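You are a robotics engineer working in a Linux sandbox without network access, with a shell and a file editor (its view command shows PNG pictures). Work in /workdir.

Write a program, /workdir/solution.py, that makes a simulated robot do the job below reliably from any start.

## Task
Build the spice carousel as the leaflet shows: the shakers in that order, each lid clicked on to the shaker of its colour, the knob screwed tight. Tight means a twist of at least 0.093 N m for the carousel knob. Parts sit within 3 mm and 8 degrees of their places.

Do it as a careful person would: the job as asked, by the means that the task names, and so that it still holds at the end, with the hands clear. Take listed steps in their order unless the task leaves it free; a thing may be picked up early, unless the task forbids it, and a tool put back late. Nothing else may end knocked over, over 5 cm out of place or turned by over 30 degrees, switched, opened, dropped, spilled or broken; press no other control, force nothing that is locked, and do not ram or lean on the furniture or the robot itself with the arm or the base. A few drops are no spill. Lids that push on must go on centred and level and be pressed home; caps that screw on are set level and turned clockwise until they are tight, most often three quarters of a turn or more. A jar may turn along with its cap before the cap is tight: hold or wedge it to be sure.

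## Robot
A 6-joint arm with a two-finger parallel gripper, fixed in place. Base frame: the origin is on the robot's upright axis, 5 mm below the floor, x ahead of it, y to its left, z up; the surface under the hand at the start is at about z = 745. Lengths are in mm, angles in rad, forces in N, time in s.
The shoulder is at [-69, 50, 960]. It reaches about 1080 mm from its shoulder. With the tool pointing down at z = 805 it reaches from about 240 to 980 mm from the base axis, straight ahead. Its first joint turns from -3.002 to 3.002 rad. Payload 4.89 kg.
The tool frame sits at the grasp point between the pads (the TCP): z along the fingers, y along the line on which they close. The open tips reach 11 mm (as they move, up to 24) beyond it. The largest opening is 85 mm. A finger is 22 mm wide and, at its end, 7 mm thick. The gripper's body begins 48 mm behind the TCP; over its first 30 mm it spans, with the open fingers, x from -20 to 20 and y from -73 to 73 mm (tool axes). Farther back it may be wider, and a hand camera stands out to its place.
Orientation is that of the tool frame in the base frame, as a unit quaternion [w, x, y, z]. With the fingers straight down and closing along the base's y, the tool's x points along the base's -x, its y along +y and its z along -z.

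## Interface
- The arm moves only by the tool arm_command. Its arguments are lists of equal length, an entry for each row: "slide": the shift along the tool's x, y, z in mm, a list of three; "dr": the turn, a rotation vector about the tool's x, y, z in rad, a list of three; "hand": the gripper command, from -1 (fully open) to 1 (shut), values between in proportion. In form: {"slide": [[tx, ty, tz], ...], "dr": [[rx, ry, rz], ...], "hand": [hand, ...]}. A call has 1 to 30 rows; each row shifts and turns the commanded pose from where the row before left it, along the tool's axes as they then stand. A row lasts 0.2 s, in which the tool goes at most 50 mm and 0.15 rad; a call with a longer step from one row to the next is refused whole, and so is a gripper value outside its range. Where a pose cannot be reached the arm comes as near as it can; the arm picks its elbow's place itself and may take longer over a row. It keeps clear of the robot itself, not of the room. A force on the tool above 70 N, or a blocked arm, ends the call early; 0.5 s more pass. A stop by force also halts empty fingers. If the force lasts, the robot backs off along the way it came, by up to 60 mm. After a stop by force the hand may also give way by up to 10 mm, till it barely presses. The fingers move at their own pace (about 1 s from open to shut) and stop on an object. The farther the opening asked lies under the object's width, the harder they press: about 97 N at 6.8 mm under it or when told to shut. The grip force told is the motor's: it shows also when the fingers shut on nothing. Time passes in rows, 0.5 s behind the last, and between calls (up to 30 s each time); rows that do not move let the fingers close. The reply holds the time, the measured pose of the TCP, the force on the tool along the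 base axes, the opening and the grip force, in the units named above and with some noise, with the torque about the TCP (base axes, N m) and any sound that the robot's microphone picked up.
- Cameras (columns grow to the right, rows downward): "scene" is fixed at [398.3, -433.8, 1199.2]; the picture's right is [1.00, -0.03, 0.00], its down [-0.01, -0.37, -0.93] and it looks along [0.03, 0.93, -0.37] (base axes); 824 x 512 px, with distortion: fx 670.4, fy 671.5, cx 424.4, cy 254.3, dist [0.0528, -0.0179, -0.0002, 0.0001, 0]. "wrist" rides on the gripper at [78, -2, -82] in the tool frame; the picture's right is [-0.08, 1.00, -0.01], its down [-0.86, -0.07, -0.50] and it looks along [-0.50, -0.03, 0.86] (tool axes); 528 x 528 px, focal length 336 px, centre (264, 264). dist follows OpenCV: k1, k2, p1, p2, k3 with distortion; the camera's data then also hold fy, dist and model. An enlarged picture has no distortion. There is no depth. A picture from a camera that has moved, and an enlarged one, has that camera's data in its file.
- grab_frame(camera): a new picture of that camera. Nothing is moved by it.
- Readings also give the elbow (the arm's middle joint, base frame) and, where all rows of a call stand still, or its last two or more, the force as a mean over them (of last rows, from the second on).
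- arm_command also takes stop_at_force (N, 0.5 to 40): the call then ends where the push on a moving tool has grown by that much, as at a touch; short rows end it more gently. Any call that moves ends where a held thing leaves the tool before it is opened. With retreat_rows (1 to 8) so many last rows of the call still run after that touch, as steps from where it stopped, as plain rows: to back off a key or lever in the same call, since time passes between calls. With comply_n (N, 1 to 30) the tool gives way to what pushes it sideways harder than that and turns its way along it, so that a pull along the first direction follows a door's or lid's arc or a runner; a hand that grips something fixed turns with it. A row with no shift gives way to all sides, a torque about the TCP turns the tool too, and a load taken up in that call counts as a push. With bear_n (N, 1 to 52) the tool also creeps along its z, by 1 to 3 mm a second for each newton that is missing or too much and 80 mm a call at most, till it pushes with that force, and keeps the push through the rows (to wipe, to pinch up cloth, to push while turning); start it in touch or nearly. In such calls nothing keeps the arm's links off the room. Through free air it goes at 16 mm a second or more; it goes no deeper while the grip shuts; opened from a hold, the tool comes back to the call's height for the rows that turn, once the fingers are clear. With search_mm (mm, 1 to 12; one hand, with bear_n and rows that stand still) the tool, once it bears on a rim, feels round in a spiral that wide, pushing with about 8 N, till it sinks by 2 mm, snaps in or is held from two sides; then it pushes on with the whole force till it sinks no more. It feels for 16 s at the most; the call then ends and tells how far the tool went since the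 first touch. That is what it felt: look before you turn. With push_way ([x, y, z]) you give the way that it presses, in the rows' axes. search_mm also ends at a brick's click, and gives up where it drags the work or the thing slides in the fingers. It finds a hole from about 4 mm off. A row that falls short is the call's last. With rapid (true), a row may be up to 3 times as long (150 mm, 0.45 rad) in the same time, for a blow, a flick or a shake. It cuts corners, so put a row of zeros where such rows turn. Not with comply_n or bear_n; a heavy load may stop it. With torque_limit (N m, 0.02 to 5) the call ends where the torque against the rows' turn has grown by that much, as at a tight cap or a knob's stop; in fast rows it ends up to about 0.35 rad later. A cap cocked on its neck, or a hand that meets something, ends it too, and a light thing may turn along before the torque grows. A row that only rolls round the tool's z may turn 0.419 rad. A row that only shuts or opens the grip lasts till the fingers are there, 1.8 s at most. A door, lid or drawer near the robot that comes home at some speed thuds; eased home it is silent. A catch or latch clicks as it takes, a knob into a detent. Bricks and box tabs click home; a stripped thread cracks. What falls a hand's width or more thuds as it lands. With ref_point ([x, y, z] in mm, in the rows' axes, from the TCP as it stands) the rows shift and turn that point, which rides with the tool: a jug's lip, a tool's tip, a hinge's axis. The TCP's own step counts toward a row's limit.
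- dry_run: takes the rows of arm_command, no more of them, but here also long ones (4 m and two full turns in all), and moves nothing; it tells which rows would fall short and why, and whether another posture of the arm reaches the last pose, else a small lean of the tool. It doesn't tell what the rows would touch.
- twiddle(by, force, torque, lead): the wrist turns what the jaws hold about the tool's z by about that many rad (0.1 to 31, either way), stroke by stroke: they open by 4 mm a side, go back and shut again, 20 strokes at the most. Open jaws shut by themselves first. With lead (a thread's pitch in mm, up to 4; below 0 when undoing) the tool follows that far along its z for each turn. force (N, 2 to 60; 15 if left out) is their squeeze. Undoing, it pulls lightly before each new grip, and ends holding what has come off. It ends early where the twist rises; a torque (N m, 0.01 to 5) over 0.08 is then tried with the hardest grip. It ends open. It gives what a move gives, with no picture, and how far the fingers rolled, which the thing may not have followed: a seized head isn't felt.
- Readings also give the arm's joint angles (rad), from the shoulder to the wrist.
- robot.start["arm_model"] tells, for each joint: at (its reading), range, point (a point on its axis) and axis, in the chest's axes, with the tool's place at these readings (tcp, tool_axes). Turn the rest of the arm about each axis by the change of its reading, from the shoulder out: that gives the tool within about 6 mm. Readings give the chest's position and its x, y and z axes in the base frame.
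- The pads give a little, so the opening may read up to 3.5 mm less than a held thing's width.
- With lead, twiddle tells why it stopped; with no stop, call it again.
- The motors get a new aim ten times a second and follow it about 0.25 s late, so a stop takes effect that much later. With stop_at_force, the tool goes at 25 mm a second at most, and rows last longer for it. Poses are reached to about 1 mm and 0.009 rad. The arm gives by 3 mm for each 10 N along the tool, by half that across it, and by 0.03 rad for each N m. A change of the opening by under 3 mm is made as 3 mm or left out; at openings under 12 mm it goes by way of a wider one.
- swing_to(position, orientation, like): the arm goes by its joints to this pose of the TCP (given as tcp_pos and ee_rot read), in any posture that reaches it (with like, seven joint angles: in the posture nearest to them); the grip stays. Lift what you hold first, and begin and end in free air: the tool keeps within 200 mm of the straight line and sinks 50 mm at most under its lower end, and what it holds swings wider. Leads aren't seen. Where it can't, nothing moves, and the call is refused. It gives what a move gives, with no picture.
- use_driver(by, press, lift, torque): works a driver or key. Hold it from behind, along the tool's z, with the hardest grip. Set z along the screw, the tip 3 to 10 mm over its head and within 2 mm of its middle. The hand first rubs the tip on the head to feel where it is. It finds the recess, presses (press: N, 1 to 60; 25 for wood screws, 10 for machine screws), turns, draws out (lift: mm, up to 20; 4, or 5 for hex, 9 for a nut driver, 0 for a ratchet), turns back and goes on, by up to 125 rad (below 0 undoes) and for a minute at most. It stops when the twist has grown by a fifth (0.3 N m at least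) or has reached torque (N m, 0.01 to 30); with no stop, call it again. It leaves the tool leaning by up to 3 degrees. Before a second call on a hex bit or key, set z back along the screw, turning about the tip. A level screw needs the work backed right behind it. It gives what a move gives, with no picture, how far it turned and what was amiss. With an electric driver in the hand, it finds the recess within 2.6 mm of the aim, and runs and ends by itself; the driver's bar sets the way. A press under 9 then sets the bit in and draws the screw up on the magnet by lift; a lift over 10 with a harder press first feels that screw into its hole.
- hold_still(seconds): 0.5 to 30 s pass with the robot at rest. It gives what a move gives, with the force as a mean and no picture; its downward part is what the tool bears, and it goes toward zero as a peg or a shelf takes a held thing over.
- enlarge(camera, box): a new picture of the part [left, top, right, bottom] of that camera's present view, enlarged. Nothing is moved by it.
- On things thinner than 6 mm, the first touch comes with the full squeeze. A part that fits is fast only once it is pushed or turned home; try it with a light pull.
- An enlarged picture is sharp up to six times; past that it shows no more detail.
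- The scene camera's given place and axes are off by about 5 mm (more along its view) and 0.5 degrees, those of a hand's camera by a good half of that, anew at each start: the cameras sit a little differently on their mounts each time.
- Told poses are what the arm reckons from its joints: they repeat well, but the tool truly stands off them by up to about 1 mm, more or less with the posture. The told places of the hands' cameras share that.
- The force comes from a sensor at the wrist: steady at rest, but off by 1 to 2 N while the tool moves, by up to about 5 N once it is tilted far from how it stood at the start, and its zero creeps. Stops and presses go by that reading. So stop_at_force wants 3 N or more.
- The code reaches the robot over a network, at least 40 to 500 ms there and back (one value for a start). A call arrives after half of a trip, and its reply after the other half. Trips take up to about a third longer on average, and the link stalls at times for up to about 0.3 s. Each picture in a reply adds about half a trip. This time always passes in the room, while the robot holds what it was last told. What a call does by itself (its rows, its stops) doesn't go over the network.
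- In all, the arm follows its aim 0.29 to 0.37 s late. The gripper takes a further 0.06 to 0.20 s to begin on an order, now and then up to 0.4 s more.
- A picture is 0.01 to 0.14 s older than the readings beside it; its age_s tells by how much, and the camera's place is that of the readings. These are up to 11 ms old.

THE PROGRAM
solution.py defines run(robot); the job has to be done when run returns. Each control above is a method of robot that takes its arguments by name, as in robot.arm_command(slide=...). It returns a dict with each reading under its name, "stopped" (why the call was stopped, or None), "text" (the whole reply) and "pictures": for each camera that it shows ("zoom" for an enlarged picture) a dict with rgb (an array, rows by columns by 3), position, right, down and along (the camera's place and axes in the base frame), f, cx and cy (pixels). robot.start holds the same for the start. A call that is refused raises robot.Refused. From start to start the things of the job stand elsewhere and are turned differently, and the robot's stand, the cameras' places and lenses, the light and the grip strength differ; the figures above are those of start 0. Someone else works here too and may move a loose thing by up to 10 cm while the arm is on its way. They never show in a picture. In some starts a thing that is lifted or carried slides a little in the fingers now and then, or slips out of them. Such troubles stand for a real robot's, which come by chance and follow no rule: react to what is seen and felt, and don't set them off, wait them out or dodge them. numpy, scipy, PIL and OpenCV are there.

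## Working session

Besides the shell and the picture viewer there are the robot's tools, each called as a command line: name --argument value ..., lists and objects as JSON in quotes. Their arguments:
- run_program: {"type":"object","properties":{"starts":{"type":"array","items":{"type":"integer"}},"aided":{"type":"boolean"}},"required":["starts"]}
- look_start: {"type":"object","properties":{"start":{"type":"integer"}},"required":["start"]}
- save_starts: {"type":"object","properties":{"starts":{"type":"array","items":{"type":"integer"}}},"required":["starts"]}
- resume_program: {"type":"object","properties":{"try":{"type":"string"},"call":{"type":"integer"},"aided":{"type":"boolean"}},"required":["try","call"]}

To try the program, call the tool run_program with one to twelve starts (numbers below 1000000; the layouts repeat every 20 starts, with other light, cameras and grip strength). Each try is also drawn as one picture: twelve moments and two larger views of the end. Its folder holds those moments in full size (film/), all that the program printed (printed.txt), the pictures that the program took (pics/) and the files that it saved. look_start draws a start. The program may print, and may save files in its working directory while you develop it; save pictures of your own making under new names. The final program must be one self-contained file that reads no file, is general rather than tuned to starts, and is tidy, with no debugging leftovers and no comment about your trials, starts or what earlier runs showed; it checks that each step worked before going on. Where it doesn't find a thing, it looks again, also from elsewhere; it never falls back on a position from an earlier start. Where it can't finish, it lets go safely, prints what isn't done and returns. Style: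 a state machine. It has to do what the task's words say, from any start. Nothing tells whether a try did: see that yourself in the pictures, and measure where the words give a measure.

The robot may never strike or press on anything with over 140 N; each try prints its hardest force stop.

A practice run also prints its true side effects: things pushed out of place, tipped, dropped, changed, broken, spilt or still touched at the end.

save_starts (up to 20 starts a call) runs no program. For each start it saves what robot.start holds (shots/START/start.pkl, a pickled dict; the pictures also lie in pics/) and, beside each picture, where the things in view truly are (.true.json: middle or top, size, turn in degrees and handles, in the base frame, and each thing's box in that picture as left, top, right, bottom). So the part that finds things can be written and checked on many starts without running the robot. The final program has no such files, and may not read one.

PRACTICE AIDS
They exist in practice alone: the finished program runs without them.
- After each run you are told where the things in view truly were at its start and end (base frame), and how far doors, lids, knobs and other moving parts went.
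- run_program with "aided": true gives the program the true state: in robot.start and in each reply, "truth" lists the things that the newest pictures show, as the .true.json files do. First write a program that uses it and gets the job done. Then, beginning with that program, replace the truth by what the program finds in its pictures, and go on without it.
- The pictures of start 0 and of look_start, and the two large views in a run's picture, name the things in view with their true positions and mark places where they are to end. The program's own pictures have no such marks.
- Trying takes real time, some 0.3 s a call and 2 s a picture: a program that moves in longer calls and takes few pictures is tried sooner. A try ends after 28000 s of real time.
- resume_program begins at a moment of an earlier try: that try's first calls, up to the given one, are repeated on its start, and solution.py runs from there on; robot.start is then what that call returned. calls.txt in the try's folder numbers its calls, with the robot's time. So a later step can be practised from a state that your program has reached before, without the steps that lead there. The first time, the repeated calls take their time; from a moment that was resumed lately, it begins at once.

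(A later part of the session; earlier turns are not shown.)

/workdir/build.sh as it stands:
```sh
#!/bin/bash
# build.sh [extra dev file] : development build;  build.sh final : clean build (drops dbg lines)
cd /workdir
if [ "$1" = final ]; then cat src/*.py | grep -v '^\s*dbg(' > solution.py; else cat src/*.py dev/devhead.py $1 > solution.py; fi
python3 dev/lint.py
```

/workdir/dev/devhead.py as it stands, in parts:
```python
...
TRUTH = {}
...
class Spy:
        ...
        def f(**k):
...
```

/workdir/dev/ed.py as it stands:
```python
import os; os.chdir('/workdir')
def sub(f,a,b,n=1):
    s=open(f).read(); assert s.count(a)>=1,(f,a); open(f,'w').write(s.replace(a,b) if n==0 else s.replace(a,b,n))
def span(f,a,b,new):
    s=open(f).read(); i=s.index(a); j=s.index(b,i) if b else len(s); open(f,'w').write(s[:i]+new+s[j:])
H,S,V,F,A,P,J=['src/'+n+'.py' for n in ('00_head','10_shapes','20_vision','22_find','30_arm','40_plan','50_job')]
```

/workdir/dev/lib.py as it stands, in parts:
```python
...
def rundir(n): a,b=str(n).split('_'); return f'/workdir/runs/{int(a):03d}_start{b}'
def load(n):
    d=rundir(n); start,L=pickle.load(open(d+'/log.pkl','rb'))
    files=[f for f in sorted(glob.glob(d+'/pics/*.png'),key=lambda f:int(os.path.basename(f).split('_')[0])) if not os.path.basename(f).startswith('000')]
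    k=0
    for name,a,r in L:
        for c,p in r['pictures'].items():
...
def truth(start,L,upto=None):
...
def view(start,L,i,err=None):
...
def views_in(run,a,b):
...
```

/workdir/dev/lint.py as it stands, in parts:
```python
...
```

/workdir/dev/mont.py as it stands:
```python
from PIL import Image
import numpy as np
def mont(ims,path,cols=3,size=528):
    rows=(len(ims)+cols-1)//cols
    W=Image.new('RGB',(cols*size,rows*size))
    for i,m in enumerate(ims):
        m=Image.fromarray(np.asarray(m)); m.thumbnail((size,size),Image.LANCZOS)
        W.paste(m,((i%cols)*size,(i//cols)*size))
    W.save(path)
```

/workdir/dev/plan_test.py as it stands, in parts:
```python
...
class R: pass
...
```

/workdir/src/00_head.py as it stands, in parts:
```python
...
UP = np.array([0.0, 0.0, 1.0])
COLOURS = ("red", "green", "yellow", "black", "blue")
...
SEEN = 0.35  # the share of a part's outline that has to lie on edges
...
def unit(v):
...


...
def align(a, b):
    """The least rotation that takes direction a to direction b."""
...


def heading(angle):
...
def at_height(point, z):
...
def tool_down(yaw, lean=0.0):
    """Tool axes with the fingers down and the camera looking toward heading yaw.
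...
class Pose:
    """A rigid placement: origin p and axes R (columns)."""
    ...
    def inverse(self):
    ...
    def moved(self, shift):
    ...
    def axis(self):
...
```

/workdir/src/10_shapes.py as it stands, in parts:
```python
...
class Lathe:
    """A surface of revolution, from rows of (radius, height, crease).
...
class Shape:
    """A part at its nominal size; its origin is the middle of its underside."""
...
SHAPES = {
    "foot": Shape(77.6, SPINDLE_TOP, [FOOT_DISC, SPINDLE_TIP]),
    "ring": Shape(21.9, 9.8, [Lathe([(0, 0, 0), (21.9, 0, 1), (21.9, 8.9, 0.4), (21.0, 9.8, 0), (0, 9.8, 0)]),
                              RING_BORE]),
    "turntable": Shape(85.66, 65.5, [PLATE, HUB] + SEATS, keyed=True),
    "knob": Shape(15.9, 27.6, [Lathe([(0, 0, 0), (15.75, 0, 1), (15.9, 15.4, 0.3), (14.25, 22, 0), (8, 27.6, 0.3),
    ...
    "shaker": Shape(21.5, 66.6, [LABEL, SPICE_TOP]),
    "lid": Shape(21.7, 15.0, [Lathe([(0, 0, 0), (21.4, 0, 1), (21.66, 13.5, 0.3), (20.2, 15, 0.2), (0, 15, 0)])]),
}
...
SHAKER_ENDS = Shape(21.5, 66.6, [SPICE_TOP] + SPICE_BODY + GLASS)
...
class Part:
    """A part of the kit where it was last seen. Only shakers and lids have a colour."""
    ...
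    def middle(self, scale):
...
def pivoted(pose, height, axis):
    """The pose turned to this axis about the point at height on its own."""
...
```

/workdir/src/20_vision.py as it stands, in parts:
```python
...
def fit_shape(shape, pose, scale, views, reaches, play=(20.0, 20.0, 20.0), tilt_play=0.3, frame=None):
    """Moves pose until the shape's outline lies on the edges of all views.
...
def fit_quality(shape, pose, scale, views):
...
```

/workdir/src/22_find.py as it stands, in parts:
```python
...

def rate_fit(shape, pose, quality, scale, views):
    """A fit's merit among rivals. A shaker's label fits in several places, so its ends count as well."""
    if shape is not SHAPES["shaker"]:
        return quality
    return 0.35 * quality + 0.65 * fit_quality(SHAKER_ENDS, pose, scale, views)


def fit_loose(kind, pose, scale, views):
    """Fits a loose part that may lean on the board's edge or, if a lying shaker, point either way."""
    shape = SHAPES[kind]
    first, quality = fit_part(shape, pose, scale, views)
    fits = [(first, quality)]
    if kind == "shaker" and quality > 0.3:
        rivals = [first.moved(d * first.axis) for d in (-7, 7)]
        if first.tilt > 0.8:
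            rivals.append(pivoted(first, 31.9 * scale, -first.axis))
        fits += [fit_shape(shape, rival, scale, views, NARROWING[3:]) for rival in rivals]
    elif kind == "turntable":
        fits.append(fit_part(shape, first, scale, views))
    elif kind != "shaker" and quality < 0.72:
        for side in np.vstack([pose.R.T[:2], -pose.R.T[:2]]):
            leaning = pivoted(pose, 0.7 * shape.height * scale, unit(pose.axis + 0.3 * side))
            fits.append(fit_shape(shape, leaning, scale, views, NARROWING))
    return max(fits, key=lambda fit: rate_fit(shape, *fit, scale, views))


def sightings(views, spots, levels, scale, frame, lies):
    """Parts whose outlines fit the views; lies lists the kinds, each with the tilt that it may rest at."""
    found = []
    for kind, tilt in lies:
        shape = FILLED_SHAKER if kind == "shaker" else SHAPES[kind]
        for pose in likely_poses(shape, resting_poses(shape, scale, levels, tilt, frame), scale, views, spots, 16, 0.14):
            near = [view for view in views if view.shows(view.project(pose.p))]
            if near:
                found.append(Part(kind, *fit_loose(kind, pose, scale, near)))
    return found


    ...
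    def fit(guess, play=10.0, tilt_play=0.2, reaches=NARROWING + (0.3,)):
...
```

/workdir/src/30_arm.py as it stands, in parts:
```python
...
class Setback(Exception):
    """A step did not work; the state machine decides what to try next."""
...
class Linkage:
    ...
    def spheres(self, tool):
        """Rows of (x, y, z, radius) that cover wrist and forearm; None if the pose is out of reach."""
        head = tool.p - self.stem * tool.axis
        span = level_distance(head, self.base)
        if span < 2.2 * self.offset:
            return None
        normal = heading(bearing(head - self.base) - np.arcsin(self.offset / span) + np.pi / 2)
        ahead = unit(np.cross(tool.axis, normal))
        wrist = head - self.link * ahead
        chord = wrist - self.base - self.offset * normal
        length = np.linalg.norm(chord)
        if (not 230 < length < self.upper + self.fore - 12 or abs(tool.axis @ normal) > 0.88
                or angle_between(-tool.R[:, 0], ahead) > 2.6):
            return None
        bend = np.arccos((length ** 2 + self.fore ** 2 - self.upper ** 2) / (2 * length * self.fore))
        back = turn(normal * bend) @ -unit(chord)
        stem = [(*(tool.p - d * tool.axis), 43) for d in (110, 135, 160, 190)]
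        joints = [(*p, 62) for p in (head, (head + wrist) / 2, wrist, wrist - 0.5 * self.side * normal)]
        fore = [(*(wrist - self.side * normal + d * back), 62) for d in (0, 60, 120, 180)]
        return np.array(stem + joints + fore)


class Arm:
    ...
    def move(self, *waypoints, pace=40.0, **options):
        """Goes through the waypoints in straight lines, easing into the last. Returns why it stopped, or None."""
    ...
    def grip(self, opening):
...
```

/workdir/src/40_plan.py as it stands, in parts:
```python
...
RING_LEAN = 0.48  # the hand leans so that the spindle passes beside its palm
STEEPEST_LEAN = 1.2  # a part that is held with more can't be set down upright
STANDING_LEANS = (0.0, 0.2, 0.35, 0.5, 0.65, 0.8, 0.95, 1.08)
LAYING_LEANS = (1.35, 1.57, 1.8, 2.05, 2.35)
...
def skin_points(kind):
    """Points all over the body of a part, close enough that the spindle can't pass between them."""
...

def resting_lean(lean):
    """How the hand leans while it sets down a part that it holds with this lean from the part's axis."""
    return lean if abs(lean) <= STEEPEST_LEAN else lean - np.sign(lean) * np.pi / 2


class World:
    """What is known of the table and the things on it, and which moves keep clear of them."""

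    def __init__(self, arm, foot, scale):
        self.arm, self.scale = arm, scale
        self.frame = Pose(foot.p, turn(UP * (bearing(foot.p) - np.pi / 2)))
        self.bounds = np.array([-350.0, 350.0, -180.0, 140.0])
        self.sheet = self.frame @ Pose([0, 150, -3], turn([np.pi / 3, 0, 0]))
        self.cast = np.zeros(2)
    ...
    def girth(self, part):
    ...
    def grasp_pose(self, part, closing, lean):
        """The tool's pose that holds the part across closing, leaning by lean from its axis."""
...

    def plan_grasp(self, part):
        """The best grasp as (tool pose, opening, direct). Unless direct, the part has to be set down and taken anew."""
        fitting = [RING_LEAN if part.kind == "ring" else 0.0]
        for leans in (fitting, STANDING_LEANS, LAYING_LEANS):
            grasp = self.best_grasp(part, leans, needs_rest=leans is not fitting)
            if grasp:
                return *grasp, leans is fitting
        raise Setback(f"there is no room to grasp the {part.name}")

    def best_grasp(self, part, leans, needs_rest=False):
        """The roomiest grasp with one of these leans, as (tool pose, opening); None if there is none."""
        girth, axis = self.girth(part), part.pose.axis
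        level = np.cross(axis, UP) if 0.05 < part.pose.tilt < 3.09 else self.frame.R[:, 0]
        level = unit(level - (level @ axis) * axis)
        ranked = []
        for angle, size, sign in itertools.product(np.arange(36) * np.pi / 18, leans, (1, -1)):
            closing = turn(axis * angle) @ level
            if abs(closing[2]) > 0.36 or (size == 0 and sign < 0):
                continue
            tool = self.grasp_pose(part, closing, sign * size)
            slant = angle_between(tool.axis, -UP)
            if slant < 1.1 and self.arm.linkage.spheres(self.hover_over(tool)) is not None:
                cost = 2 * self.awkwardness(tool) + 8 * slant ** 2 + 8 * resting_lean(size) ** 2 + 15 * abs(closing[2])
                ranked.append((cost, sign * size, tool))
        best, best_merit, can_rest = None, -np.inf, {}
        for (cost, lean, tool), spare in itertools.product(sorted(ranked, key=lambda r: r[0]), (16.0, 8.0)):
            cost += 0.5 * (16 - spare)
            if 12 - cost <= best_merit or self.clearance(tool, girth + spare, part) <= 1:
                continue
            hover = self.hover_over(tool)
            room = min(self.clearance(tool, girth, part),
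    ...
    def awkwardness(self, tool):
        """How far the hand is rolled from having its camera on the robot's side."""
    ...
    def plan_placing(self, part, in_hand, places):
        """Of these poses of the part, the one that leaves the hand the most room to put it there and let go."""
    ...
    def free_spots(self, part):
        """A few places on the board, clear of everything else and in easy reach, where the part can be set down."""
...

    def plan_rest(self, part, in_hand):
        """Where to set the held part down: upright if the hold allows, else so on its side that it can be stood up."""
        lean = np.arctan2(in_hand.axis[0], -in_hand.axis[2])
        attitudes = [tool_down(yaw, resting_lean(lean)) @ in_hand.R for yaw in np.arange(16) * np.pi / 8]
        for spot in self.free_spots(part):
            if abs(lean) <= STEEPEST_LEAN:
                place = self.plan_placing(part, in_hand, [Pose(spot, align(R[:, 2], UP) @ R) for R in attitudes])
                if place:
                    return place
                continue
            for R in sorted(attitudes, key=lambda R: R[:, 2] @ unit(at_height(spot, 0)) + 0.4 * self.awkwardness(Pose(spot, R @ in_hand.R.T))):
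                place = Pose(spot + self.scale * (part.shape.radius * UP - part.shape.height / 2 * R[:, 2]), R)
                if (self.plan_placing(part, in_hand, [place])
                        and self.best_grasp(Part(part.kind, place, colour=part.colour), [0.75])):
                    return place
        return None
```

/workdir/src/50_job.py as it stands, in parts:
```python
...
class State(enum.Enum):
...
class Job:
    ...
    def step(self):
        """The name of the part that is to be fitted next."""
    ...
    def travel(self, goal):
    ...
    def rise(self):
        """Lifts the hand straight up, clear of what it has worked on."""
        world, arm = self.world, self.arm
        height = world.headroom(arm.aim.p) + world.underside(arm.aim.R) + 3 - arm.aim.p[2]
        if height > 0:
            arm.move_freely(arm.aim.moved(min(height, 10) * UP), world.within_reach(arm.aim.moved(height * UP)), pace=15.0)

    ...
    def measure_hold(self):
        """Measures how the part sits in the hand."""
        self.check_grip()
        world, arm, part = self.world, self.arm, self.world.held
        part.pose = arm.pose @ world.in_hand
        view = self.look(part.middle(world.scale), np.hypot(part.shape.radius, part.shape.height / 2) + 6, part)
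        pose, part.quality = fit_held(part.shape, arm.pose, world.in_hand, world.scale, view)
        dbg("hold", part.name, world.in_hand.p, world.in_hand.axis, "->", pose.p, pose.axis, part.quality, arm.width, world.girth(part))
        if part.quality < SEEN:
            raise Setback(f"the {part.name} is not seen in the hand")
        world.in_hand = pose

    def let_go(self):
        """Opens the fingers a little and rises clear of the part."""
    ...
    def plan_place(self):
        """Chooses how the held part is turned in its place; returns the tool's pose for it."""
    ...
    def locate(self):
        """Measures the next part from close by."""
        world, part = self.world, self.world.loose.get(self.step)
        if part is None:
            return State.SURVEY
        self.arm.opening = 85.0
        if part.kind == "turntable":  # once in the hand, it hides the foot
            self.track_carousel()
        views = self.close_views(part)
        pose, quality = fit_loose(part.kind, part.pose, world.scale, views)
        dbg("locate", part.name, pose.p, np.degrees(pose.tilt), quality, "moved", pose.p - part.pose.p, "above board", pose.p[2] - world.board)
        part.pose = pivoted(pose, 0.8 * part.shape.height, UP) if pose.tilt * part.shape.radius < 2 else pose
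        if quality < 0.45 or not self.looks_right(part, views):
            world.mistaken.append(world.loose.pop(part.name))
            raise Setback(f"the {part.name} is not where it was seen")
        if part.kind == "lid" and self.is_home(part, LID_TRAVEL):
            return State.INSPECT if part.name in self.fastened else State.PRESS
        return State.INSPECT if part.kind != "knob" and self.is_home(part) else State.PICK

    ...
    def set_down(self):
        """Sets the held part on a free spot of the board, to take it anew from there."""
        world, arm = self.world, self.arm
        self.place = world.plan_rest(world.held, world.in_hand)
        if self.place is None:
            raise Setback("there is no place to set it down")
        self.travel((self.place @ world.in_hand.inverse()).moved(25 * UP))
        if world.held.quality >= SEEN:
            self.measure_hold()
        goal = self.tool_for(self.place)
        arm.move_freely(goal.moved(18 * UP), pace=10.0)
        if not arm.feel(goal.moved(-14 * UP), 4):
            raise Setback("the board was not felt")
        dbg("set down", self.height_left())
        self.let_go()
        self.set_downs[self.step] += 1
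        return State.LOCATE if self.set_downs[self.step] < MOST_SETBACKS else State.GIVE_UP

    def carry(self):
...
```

View /workdir/runs/017_start24/film/10_315s.png

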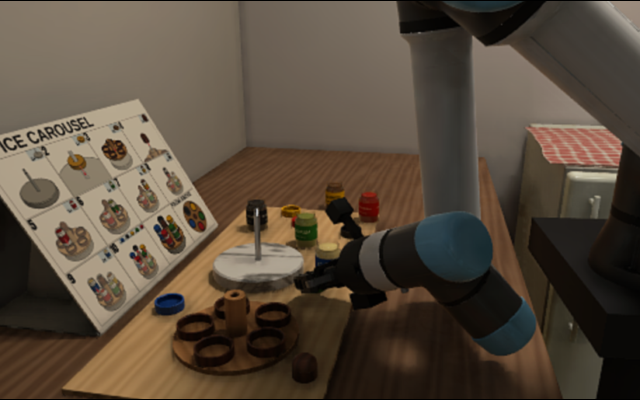

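```bash
cd /workdir && cat > /tmp/e7.py <<'EOF'
exec(open('/workdir/dev/ed.py').read())
span(A,'        joints = [(*p, 62)','        return np.array(stem','''        hinge = wrist - self.side * normal
        joints = [(*p, 68) for p in (head - 35 * tool.axis, head, (head + wrist) / 2, wrist, wrist - 35 * ahead,
                                     (wrist + hinge) / 2, hinge - 35 * normal)]
        fore = [(*(hinge + d * back), 68) for d in (0, 60, 120, 180)]
''')
sub(S,'''LABEL = ''','''LID_MOUTH = Lathe([(18.2, 10, 0), (18.2, 0, -1), (21.4, 0, 0)])
LABEL = ''')
sub(S,'''(20.2, 15, 0.2), (0, 15, 0)])]),''','''(20.2, 15, 0.2), (0, 15, 0)]),
                              LID_MOUTH]),''')
span(F,'def rate_fit','def fit_loose','''def rate_fit(shape, pose, quality, scale, views):
    """A fit's merit among rivals, which also weighs what tells the two ends of a shaker or of a lid apart."""
    if shape is SHAPES["shaker"]:
        return 0.35 * quality + 0.65 * fit_quality(SHAKER_ENDS, pose, scale, views)
    beneath = [view for view in views if unit(view.camera.p - pose.p) @ pose.axis < -0.15]
    if shape is SHAPES["lid"] and beneath:
        return quality + fit_quality(Shape(18.2, 10, [LID_MOUTH]), pose, scale, beneath) - 0.22
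    return quality


''')
sub(F,'''def sightings(''','''def fit_either_way(kind, pose, scale, views):
    """Like fit_loose, but the part may also lie the other way up."""
    shape, fits = SHAPES[kind], [fit_loose(kind, pose, scale, views)]
    if kind in ("knob", "shaker", "lid"):
        first = fits[0][0]
        fits += [fit_loose(kind, pivoted(first, share * shape.height * scale, -first.axis), scale, views)
                 for share in (0.28, 0.48)]
    dbg("   ways", [(round(np.degrees(f[0].tilt)), round(float(f[1]), 2), round(float(rate_fit(shape, *f, scale, views)), 2)) for f in fits])
    return max(fits, key=lambda fit: rate_fit(shape, *fit, scale, views) + 0.02 * fit[0].axis[2])


def sightings(''')
sub(J,'pose, quality = fit_loose(part.kind','pose, quality = fit_either_way(part.kind')
EOF
python3 /tmp/e7.py; python3 dev/plan_test.py layouts | grep -v -- "-$" | grep "("; cat > dev/t16.py <<'EOF'
exec(open('dev/lib.py').read())
import re
out=[]
def dbg(*a): out.append(a[1])
for run in sys.argv[2:]:
  d=open(rundir(run)+'/dbg.txt').read().split('\n'); s,L=load(run)
  for l in d:
    m=re.match(r'\[(\d+)\] locate (\w+ )?(%s) (.*)'%sys.argv[1],l)
    if m:
        c=int(m.group(1)); x=np.array([float(t) for t in re.findall(r'-?\d+\.?\d*',m.group(4))]); kind=m.group(3)
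        j,V=views_in(run,c-6,c); V=V[-3:]; w=j.world; sh=SHAPES[kind]
        T=[t for n,t in truth(s,L,c).items() if n.endswith(kind) and n.startswith(m.group(2) or '')][0]
        if abs(x[3]-90)>30: g=Pose(x[:3])
        else: g=max([fit_shape(sh,Pose(np.array(T['centre'])-sh.height/2*heading(a),align(UP,heading(a))),w.scale,V,[4,3,2,2,1]) for a in np.arange(16)*np.pi/8],key=lambda f:f[1])[0]
        p,q=fit_either_way(kind,g,w.scale,V)
        print(run,c,m.group(2),'true',T['tilt'],'->',round(np.degrees(p.tilt)),(p.middle(w.scale)-T['centre']).round(),out[-1])
EOF
python3 dev/t16.py lid 17_24 17_35 & python3 dev/t16.py knob 16_31 14_36 14_23 14_28 13_12 > /tmp/o2; wait; cat /tmp/o2
```

```text
1 . . . . (1.1). . . (0.8). . (0.4). . . . 0.3s
2 . . . . . . . (0.2). (0.2). . . . . 0.3s
9 . . . . (0.8). . . . . . . . . 0.2s
10 . . . . . . . . . . . . (0.2). 0.3s
11 . . . . . . . . . . (0.2). . . 0.2s
12 . . . . . (0.7). (1.6)(0.8). . . . . . . 0.3s
16 . . . . . . (0.8). (0.8). . . . . . 0.3s
19 . . . . . . . . . . . (0.2). . 0.3sTraceback (most recent call last):
  File "/workdir/dev/t16.py", line 16, in <module>
    print(run,c,m.group(2),'true',T['tilt'],'->',round(np.degrees(p.tilt)),(p.middle(w.scale)-T['centre']).round(),out[-1])
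                                                                            ^^^^^^^^
AttributeError: 'Pose' object has no attribute 'middle'
Traceback (most recent call last):
  File "/workdir/dev/t16.py", line 16, in <module>
    print(run,c,m.group(2),'true',T['tilt'],'->',round(np.degrees(p.tilt)),(p.middle(w.scale)-T['centre']).round(),out[-1])
                                                                            ^^^^^^^^
AttributeError: 'Pose' object has no attribute 'middle'
```

```bash
cd /workdir && sed -i 's/(p.middle(w.scale)/(Part(kind,p).middle(w.scale)/' dev/t16.py; python3 dev/t16.py lid 17_24 17_35 & python3 dev/t16.py knob 16_31 14_36 14_23 14_28 13_12 > /tmp/o2; python3 dev/t16.py shaker 14_36 14_38 13_13 >> /tmp/o2;  wait; cat /tmp/o2 | head -28
```

```text
17_24 41 yellow  true 22 -> 22 [-1. -1.  0.] [(22, 0.82, 0.82), (160, 0.44, 0.49), (160, 0.45, 0.5)]
17_24 59 yellow  true 90 -> 90 [-1.  0. -0.] [(90, 0.77, 0.77), (89, 0.35, 0.42), (90, 0.47, 0.5)]
17_24 77 yellow  true 180 -> 179 [-0.  0. -1.] [(2, 0.76, 0.76), (179, 0.79, 1.31), (179, 0.79, 1.31)]
17_24 83 black  true 0 -> 0 [-1. -0. -0.] [(0, 0.76, 0.76), (177, 0.5, 0.43), (178, 0.52, 0.45)]
17_24 101 black  true 90 -> 90 [-0.  0. -0.] [(90, 0.66, 0.86), (91, 0.43, 0.43), (91, 0.63, 0.63)]
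17_24 119 black  true 180 -> 178 [-0.  0. -1.] [(1, 0.71, 0.71), (178, 0.71, 1.11), (179, 0.72, 1.1)]
17_24 125 blue  true 0 -> 0 [-0. -0. -1.] [(0, 0.76, 0.76), (178, 0.5, 0.37), (178, 0.5, 0.37)]
17_24 143 blue  true 90 -> 90 [-1.  0. -0.] [(90, 0.73, 0.71), (90, 0.41, 0.41), (90, 0.64, 0.64)]
17_24 156 green  true 0 -> 0 [-1. -0. -1.] [(0, 0.79, 0.79), (178, 0.51, 0.38), (178, 0.51, 0.38)]
17_24 174 green  true 90 -> 90 [-0.  0.  0.] [(90, 0.7, 0.7), (88, 0.39, 0.39), (91, 0.6, 0.6)]
17_24 192 green  true 180 -> 179 [-0. -1. -1.] [(19, 0.33, 0.33), (179, 0.76, 1.24), (169, 0.52, 0.86)]
17_35 41 yellow  true 0 -> 0 [-0.  0. -0.] [(0, 0.84, 0.84), (178, 0.53, 0.4), (178, 0.54, 0.41)]
17_35 60 yellow  true 90 -> 90 [-0.  0.  1.] [(90, 0.73, 0.74), (84, 0.4, 0.4), (90, 0.7, 0.7)]
17_35 79 yellow  true 180 -> 179 [-0.  0. -0.] [(2, 0.75, 0.75), (179, 0.79, 1.31), (179, 0.79, 1.29)]
17_35 85 black  true 0 -> 0 [-0. -0. -0.] [(0, 0.79, 0.79), (177, 0.48, 0.31), (177, 0.48, 0.31)]
17_35 104 black  true 90 -> 90 [-0. -0.  0.] [(90, 0.82, 0.82), (88, 0.29, 0.27), (90, 0.45, 0.44)]
17_35 123 black  true 180 -> 178 [ 0.  1. -0.] [(1, 0.76, 0.76), (178, 0.76, 1.2), (179, 0.77, 1.18)]
17_35 129 blue  true 0 -> 0 [ 0. -0.  0.] [(0, 0.81, 0.81), (178, 0.5, 0.31), (178, 0.5, 0.31)]
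17_35 148 blue  true 90 -> 91 [-0. -1.  0.] [(90, 0.75, 0.73), (86, 0.34, 0.59), (91, 0.59, 0.78)]
17_35 167 blue  true 180 -> 179 [ 0.  1. -0.] [(1, 0.75, 0.75), (179, 0.81, 1.35), (179, 0.81, 1.33)]
17_35 173 green  true 17 -> 17 [ 0. -0.  0.] [(17, 0.85, 0.85), (161, 0.48, 0.32), (162, 0.48, 0.32)]
17_35 192 green  true 90 -> 90 [-0.  0.  0.] [(90, 0.75, 0.75), (86, 0.39, 0.22), (90, 0.48, 0.32)]
17_35 211 green  true 180 -> 178 [-0. -0. -0.] [(1, 0.71, 0.71), (177, 0.75, 1.29), (178, 0.77, 1.29)]
16_31 62 None true 0 -> 1 [-1.  0.  0.] [(1, 0.76, 0.76), (178, 0.61, 0.61), (178, 0.61, 0.61)]
16_31 80 None true 90 -> 89 [-1.  0. -0.] [(89, 0.73, 0.73), (89, 0.45, 0.45), (85, 0.23, 0.23)]
16_31 98 None true 180 -> 180 [-1.  0. -0.] [(1, 0.56, 0.56), (180, 0.76, 0.76), (180, 0.76, 0.76)]
14_36 93 None true 0 -> 1 [ 1. -1. -0.] [(1, 0.65, 0.65), (177, 0.53, 0.53), (178, 0.53, 0.53)]
14_23 94 None true 0 -> 1 [-0. -1.  2.] [(1, 0.6, 0.6), (178, 0.45, 0.45), (178, 0.44, 0.44)]
14_28 93 None true 0 -> 0 [-0. -0.  2.] [(0, 0.74, 0.74), (178, 0.55, 0.55), (178, 0.55, 0.55)]
13_12 97 None true 0 -> 1 [ 0. -0.  2.] [(1, 0.75, 0.75), (178, 0.57, 0.57), (178, 0.56, 0.56)]
14_36 182 red  true 0 -> 0 [ 0. -2. -0.] [(0, 0.7, 0.59), (173, 0.48, 0.34), (1, 0.69, 0.58)]
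14_36 209 green  true 0 -> 0 [-0. -1. -1.] [(0, 0.66, 0.58), (176, 0.53, 0.4), (0, 0.66, 0.58)]
14_36 236 yellow  true 0 -> 1 [ 1. -2.  1.] [(0, 0.66, 0.57), (176, 0.44, 0.35), (1, 0.69, 0.57)]
14_36 261 black  true 90 -> 89 [-2. -1. -1.] [(89, 0.47, 0.44), (82, 0.31, 0.19), (89, 0.47, 0.45)]
14_36 279 black  true 0 -> 0 [ 1. -1. -0.] [(0, 0.67, 0.58), (174, 0.42, 0.32), (1, 0.67, 0.56)]
14_36 304 blue  true 90 -> 90 [ 1. -3. -0.] [(90, 0.83, 0.62), (90, 0.37, 0.23), (90, 0.83, 0.62)]
14_36 322 blue  true 0 -> 1 [ 0. -1.  0.] [(1, 0.64, 0.48), (175, 0.41, 0.31), (1, 0.64, 0.48)]
14_38 178 red  true 0 -> 0 [ 0. -0.  0.] [(0, 0.66, 0.58), (174, 0.49, 0.38), (0, 0.67, 0.57)]
14_38 205 green  true 0 -> 0 [ 1. -0.  1.] [(0, 0.7, 0.59), (175, 0.53, 0.39), (0, 0.7, 0.59)]
14_38 231 yellow  true 0 -> 1 [ 0.  0. -0.] [(1, 0.7, 0.58), (174, 0.42, 0.34), (1, 0.7, 0.58)]
14_38 259 black  true 0 -> 0 [ 0. -1.  0.] [(0, 0.72, 0.62), (176, 0.52, 0.4), (0, 0.72, 0.62)]
14_38 285 blue  true 90 -> 89 [-0. -1.  0.] [(89, 0.7, 0.57), (98, 0.36, 0.22), (89, 0.7, 0.57)]
14_38 304 blue  true 0 -> 0 [0. 0. 1.] [(0, 0.64, 0.52), (174, 0.45, 0.33), (1, 0.64, 0.52)]
13_13 206 red  true 90 -> 90 [-0. -1.  0.] [(90, 0.64, 0.52), (92, 0.34, 0.21), (90, 0.64, 0.51)]
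13_13 237 red  true 180 -> 180 [-0.  0. 21.] [(1, 0.07, 0.15), (180, 0.46, 0.33), (174, 0.18, 0.21)]
13_13 246 red  true 180 -> 180 [-1. -0. 30.] [(0, 0.07, 0.16), (180, 0.47, 0.33), (175, 0.18, 0.21)]
13_13 255 red  true 180 -> 180 [-1. -0. 30.] [(1, 0.07, 0.14), (180, 0.48, 0.33), (175, 0.17, 0.2)]
13_13 264 red  true 180 -> 179 [-1. -0. 30.] [(2, 0.08, 0.15), (179, 0.48, 0.33), (175, 0.17, 0.2)]
13_13 273 red  true 180 -> 179 [-1. -0. 30.] [(1, 0.07, 0.15), (179, 0.47, 0.33), (175, 0.17, 0.2)]
13_13 282 red  true 180 -> 179 [-0. -0. 20.] [(1, 0.07, 0.14), (179, 0.48, 0.34), (175, 0.17, 0.2)]
13_13 291 red  true 180 -> 180 [-0. -0. 20.] [(1, 0.07, 0.14), (180, 0.48, 0.33), (175, 0.17, 0.19)]
```

```bash
cd /workdir && cat > /tmp/e8.py <<'EOF'
exec(open('/workdir/dev/ed.py').read())
span(F,'    beneath = [view','def fit_loose','''    if shape is SHAPES["lid"]:
        for view in views:
            facing = -unit(view.camera.p - pose.p) @ pose.axis
            if facing > 0.15:
                quality += facing * (fit_quality(Shape(18.2, 10, [LID_MOUTH]), pose, scale, [view]) - 0.22) / len(views)
    return quality


''')
span(P,'    def plan_rest',None,'''    def plan_rest(self, part, in_hand):
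        """Where to set the held part down: upright if the hold allows, else so on its side that it can be stood up."""
        lean = np.arctan2(in_hand.axis[0], -in_hand.axis[2])
        attitudes = [tool_down(yaw, resting_lean(lean)) @ in_hand.R for yaw in np.arange(16) * np.pi / 8]
        skin = skin_points(part.kind) * self.scale
        for spot in self.free_spots(part):
            places = [Pose(spot - at_height(R @ skin.mean(axis=0), (skin @ R[2]).min()), R) for R in attitudes]
            if abs(lean) <= STEEPEST_LEAN:
                place = self.plan_placing(part, in_hand, places)
                if place:
                    return place
                continue
            away = unit(at_height(spot, 0))
            for place in sorted(places, key=lambda p: p.axis @ away + 0.4 * self.awkwardness(p @ in_hand.inverse())):
                if (self.plan_placing(part, in_hand, [place])
                        and self.best_grasp(Part(part.kind, place, colour=part.colour), [0.75])):
                    return place
        return None


''')
span(P,'def resting_lean','class World','''def resting_lean(lean):
    """How the hand leans while it sets down a part that it holds with this lean from the part's axis.

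    The wrist is kept well off the table, even if the part then has to rock upright by itself.
    """
    return np.clip(lean, -0.95, 0.95) if abs(lean) <= STEEPEST_LEAN else lean - np.sign(lean) * np.pi / 2


''')
sub(P,'8 * resting_lean(size) ** 2','10 * resting_lean(size) ** 2 + 3 * (size > 1)')
span(P,'    def plan_grasp','        girth, axis','''    def plan_grasp(self, part):
        """The best grasp as (tool pose, opening, direct). Unless direct, the part has to be set down and taken anew."""
        fitting = [RING_LEAN if part.kind == "ring" else 0.0]
        for share, leans in itertools.product((0.0, 0.25, 0.45), (fitting, STANDING_LEANS, LAYING_LEANS)):
            direct = leans is fitting and share == 0
            grasp = self.best_grasp(part, leans, share * min(part.shape.height, 28), needs_rest=not direct)
            if grasp:
                return *grasp, direct
        raise Setback(f"there is no room to grasp the {part.name}")

    def best_grasp(self, part, leans, higher=0.0, needs_rest=False):
        """The roomiest grasp with one of these leans, as (tool pose, opening); None if there is none."""
''')
sub(P,'tool = self.grasp_pose(part, closing, sign * size)','tool = self.grasp_pose(part, closing, sign * size).moved(higher * UP)')
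EOF
python3 /tmp/e8.py; python3 dev/plan_test.py layouts | grep -v -- "-$" | grep "("; python3 dev/plan_test.py drops 300 | tail -22
```

```text
1 . . . . (1.1). . . (0.8). . (0.4). . . . 0.3s
2 . . . . . . . (0.2). (0.2). . . . . 0.3s
9 . . . . (0.6). . . . . . . . . 0.2s
10 . . . . . . . . . . . . (0.2). 0.3s
11 . . . . . . . . . . (0.2). . . 0.2s
12 . . . . . (0.7). (1.6)(0.8). . . . . . . 0.3s
16 . . . . . . (0.7). (0.8). . . . . . 0.3s
19 . . . . . . . . . . . (0.2). . 0.3s
11 red lid 180 [-11. 111.   7.] r 756 X 0.6s
16 red lid 180 [ 13. 111.   7.] r 837 X 0.5s
18 green shaker 90 [-74. -63.  20.] r 631 X 0.6s
('shaker', 0) {'.0': 17, '.1': 2}
('shaker', 90) {'.1': 33, '.2': 13, 'X0': 1}
('shaker', 180) {'.2': 13}
('lid', 0) {'.0': 30, '.1': 4}
('lid', 180) {'X0': 2, '.2': 31}
('knob', 0) {'.0': 9}
('ring', 0) {'.0': 7, '.1': 1}
('knob', 90) {'.1': 6, '.2': 3}
0.8236546516418457
```

```bash
cd /workdir && python3 - <<'EOF'
exec(open('/workdir/dev/ed.py').read())
sub(J,'''        self.let_go()
        self.set_downs[self.step] += 1''','''        self.let_go()
        if part.pose.tilt < 0.5:
            part.pose = pivoted(part.pose, 0.0, UP)
        self.set_downs[self.step] += 1''')
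sub(J,'''        world, arm = self.world, self.arm
        self.place = world.plan_rest(world.held, world.in_hand)''','''        world, arm, part = self.world, self.arm, self.world.held
        self.place = world.plan_rest(part, world.in_hand)''')
sub(J,'''        if world.held.quality >= SEEN:
            self.measure_hold()''','''        if part.quality >= SEEN:
            self.measure_hold()''')
EOF
cat > dev/x2.py <<'EOF'

class Dev(Job):
    todo = collections.Counter()
    rng = None
    def carry(self):
        world, arm = self.world, self.arm
        if Dev.todo[self.step] > 0:
            Dev.todo[self.step] -= 1
            goal = self.plan_place()
            goal = goal.moved((world.board + 148 - self.place.p[2]) * UP)
            d = Dev.rng.choice([0, 8, 20, 35, 50, 70, 100]) * (1.5 if self.step == "turntable" else 1)
            way = unit(at_height(arm.aim.p - goal.p, 0))
            self.travel(goal.moved((d + 30) * way))
            arm.opening = world.girth(world.held) + 5
            arm.move(goal.moved(d * way), pace=16.0)
            arm.grip(world.girth(world.held) - 9)
            dbg("DROP", self.step, d)
            raise Setback("emulated slip")
        return super().carry()
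    def survey(self):
        try:
            return super().survey()
        finally:
            n = self.step.split()
            dbg("TRUTH", self.step, [(self.world.frame.inverse()(t["centre"]).round(), t["centre"], t["tilt"]) for k, t in TRUTH.items() if k.endswith(n[-1]) and (len(n) == 1 or k.startswith(n[0]))])
    def inspect(self):
        s = super().inspect()
        return s if sum(Dev.todo.values()) else State.DONE

def devrun(robot):
    job = Dev(robot)
    seed = int(abs(robot.start["pictures"]["scene"]["position"][0]) * 1000)
    Dev.rng = np.random.default_rng(seed)
    k = TRUTH.get("carousel knob", {"centre": [0, 0]})["centre"]
    phase = 0 if k[0] > 400 else 1 if k[0] < 200 else 2
    Dev.todo.update([["ring", "turntable", "knob"] * 2, [c + " shaker" for c in COLOURS], [c + " lid" for c in COLOURS]][phase])
    job.run()
EOF
./build.sh dev/x2.py; for i in $(seq 0 19); do echo -n "$i:"; grep -h -o '"name": "carousel knob", "centre": .[0-9]*' shots/$i/pics/*.true.json | head -1 | awk '{printf "%s ",$NF}'; done
```

```text
0:[201 1:[242 2:[497 3:[241 4:[537 5:[122 6:[229 7:[52 8:[232 9:[80 10:[374 11:[503 12:[472 13:[369 14:[776 15:[530 16:[291 17:[100 18:[290 19:[492 
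```

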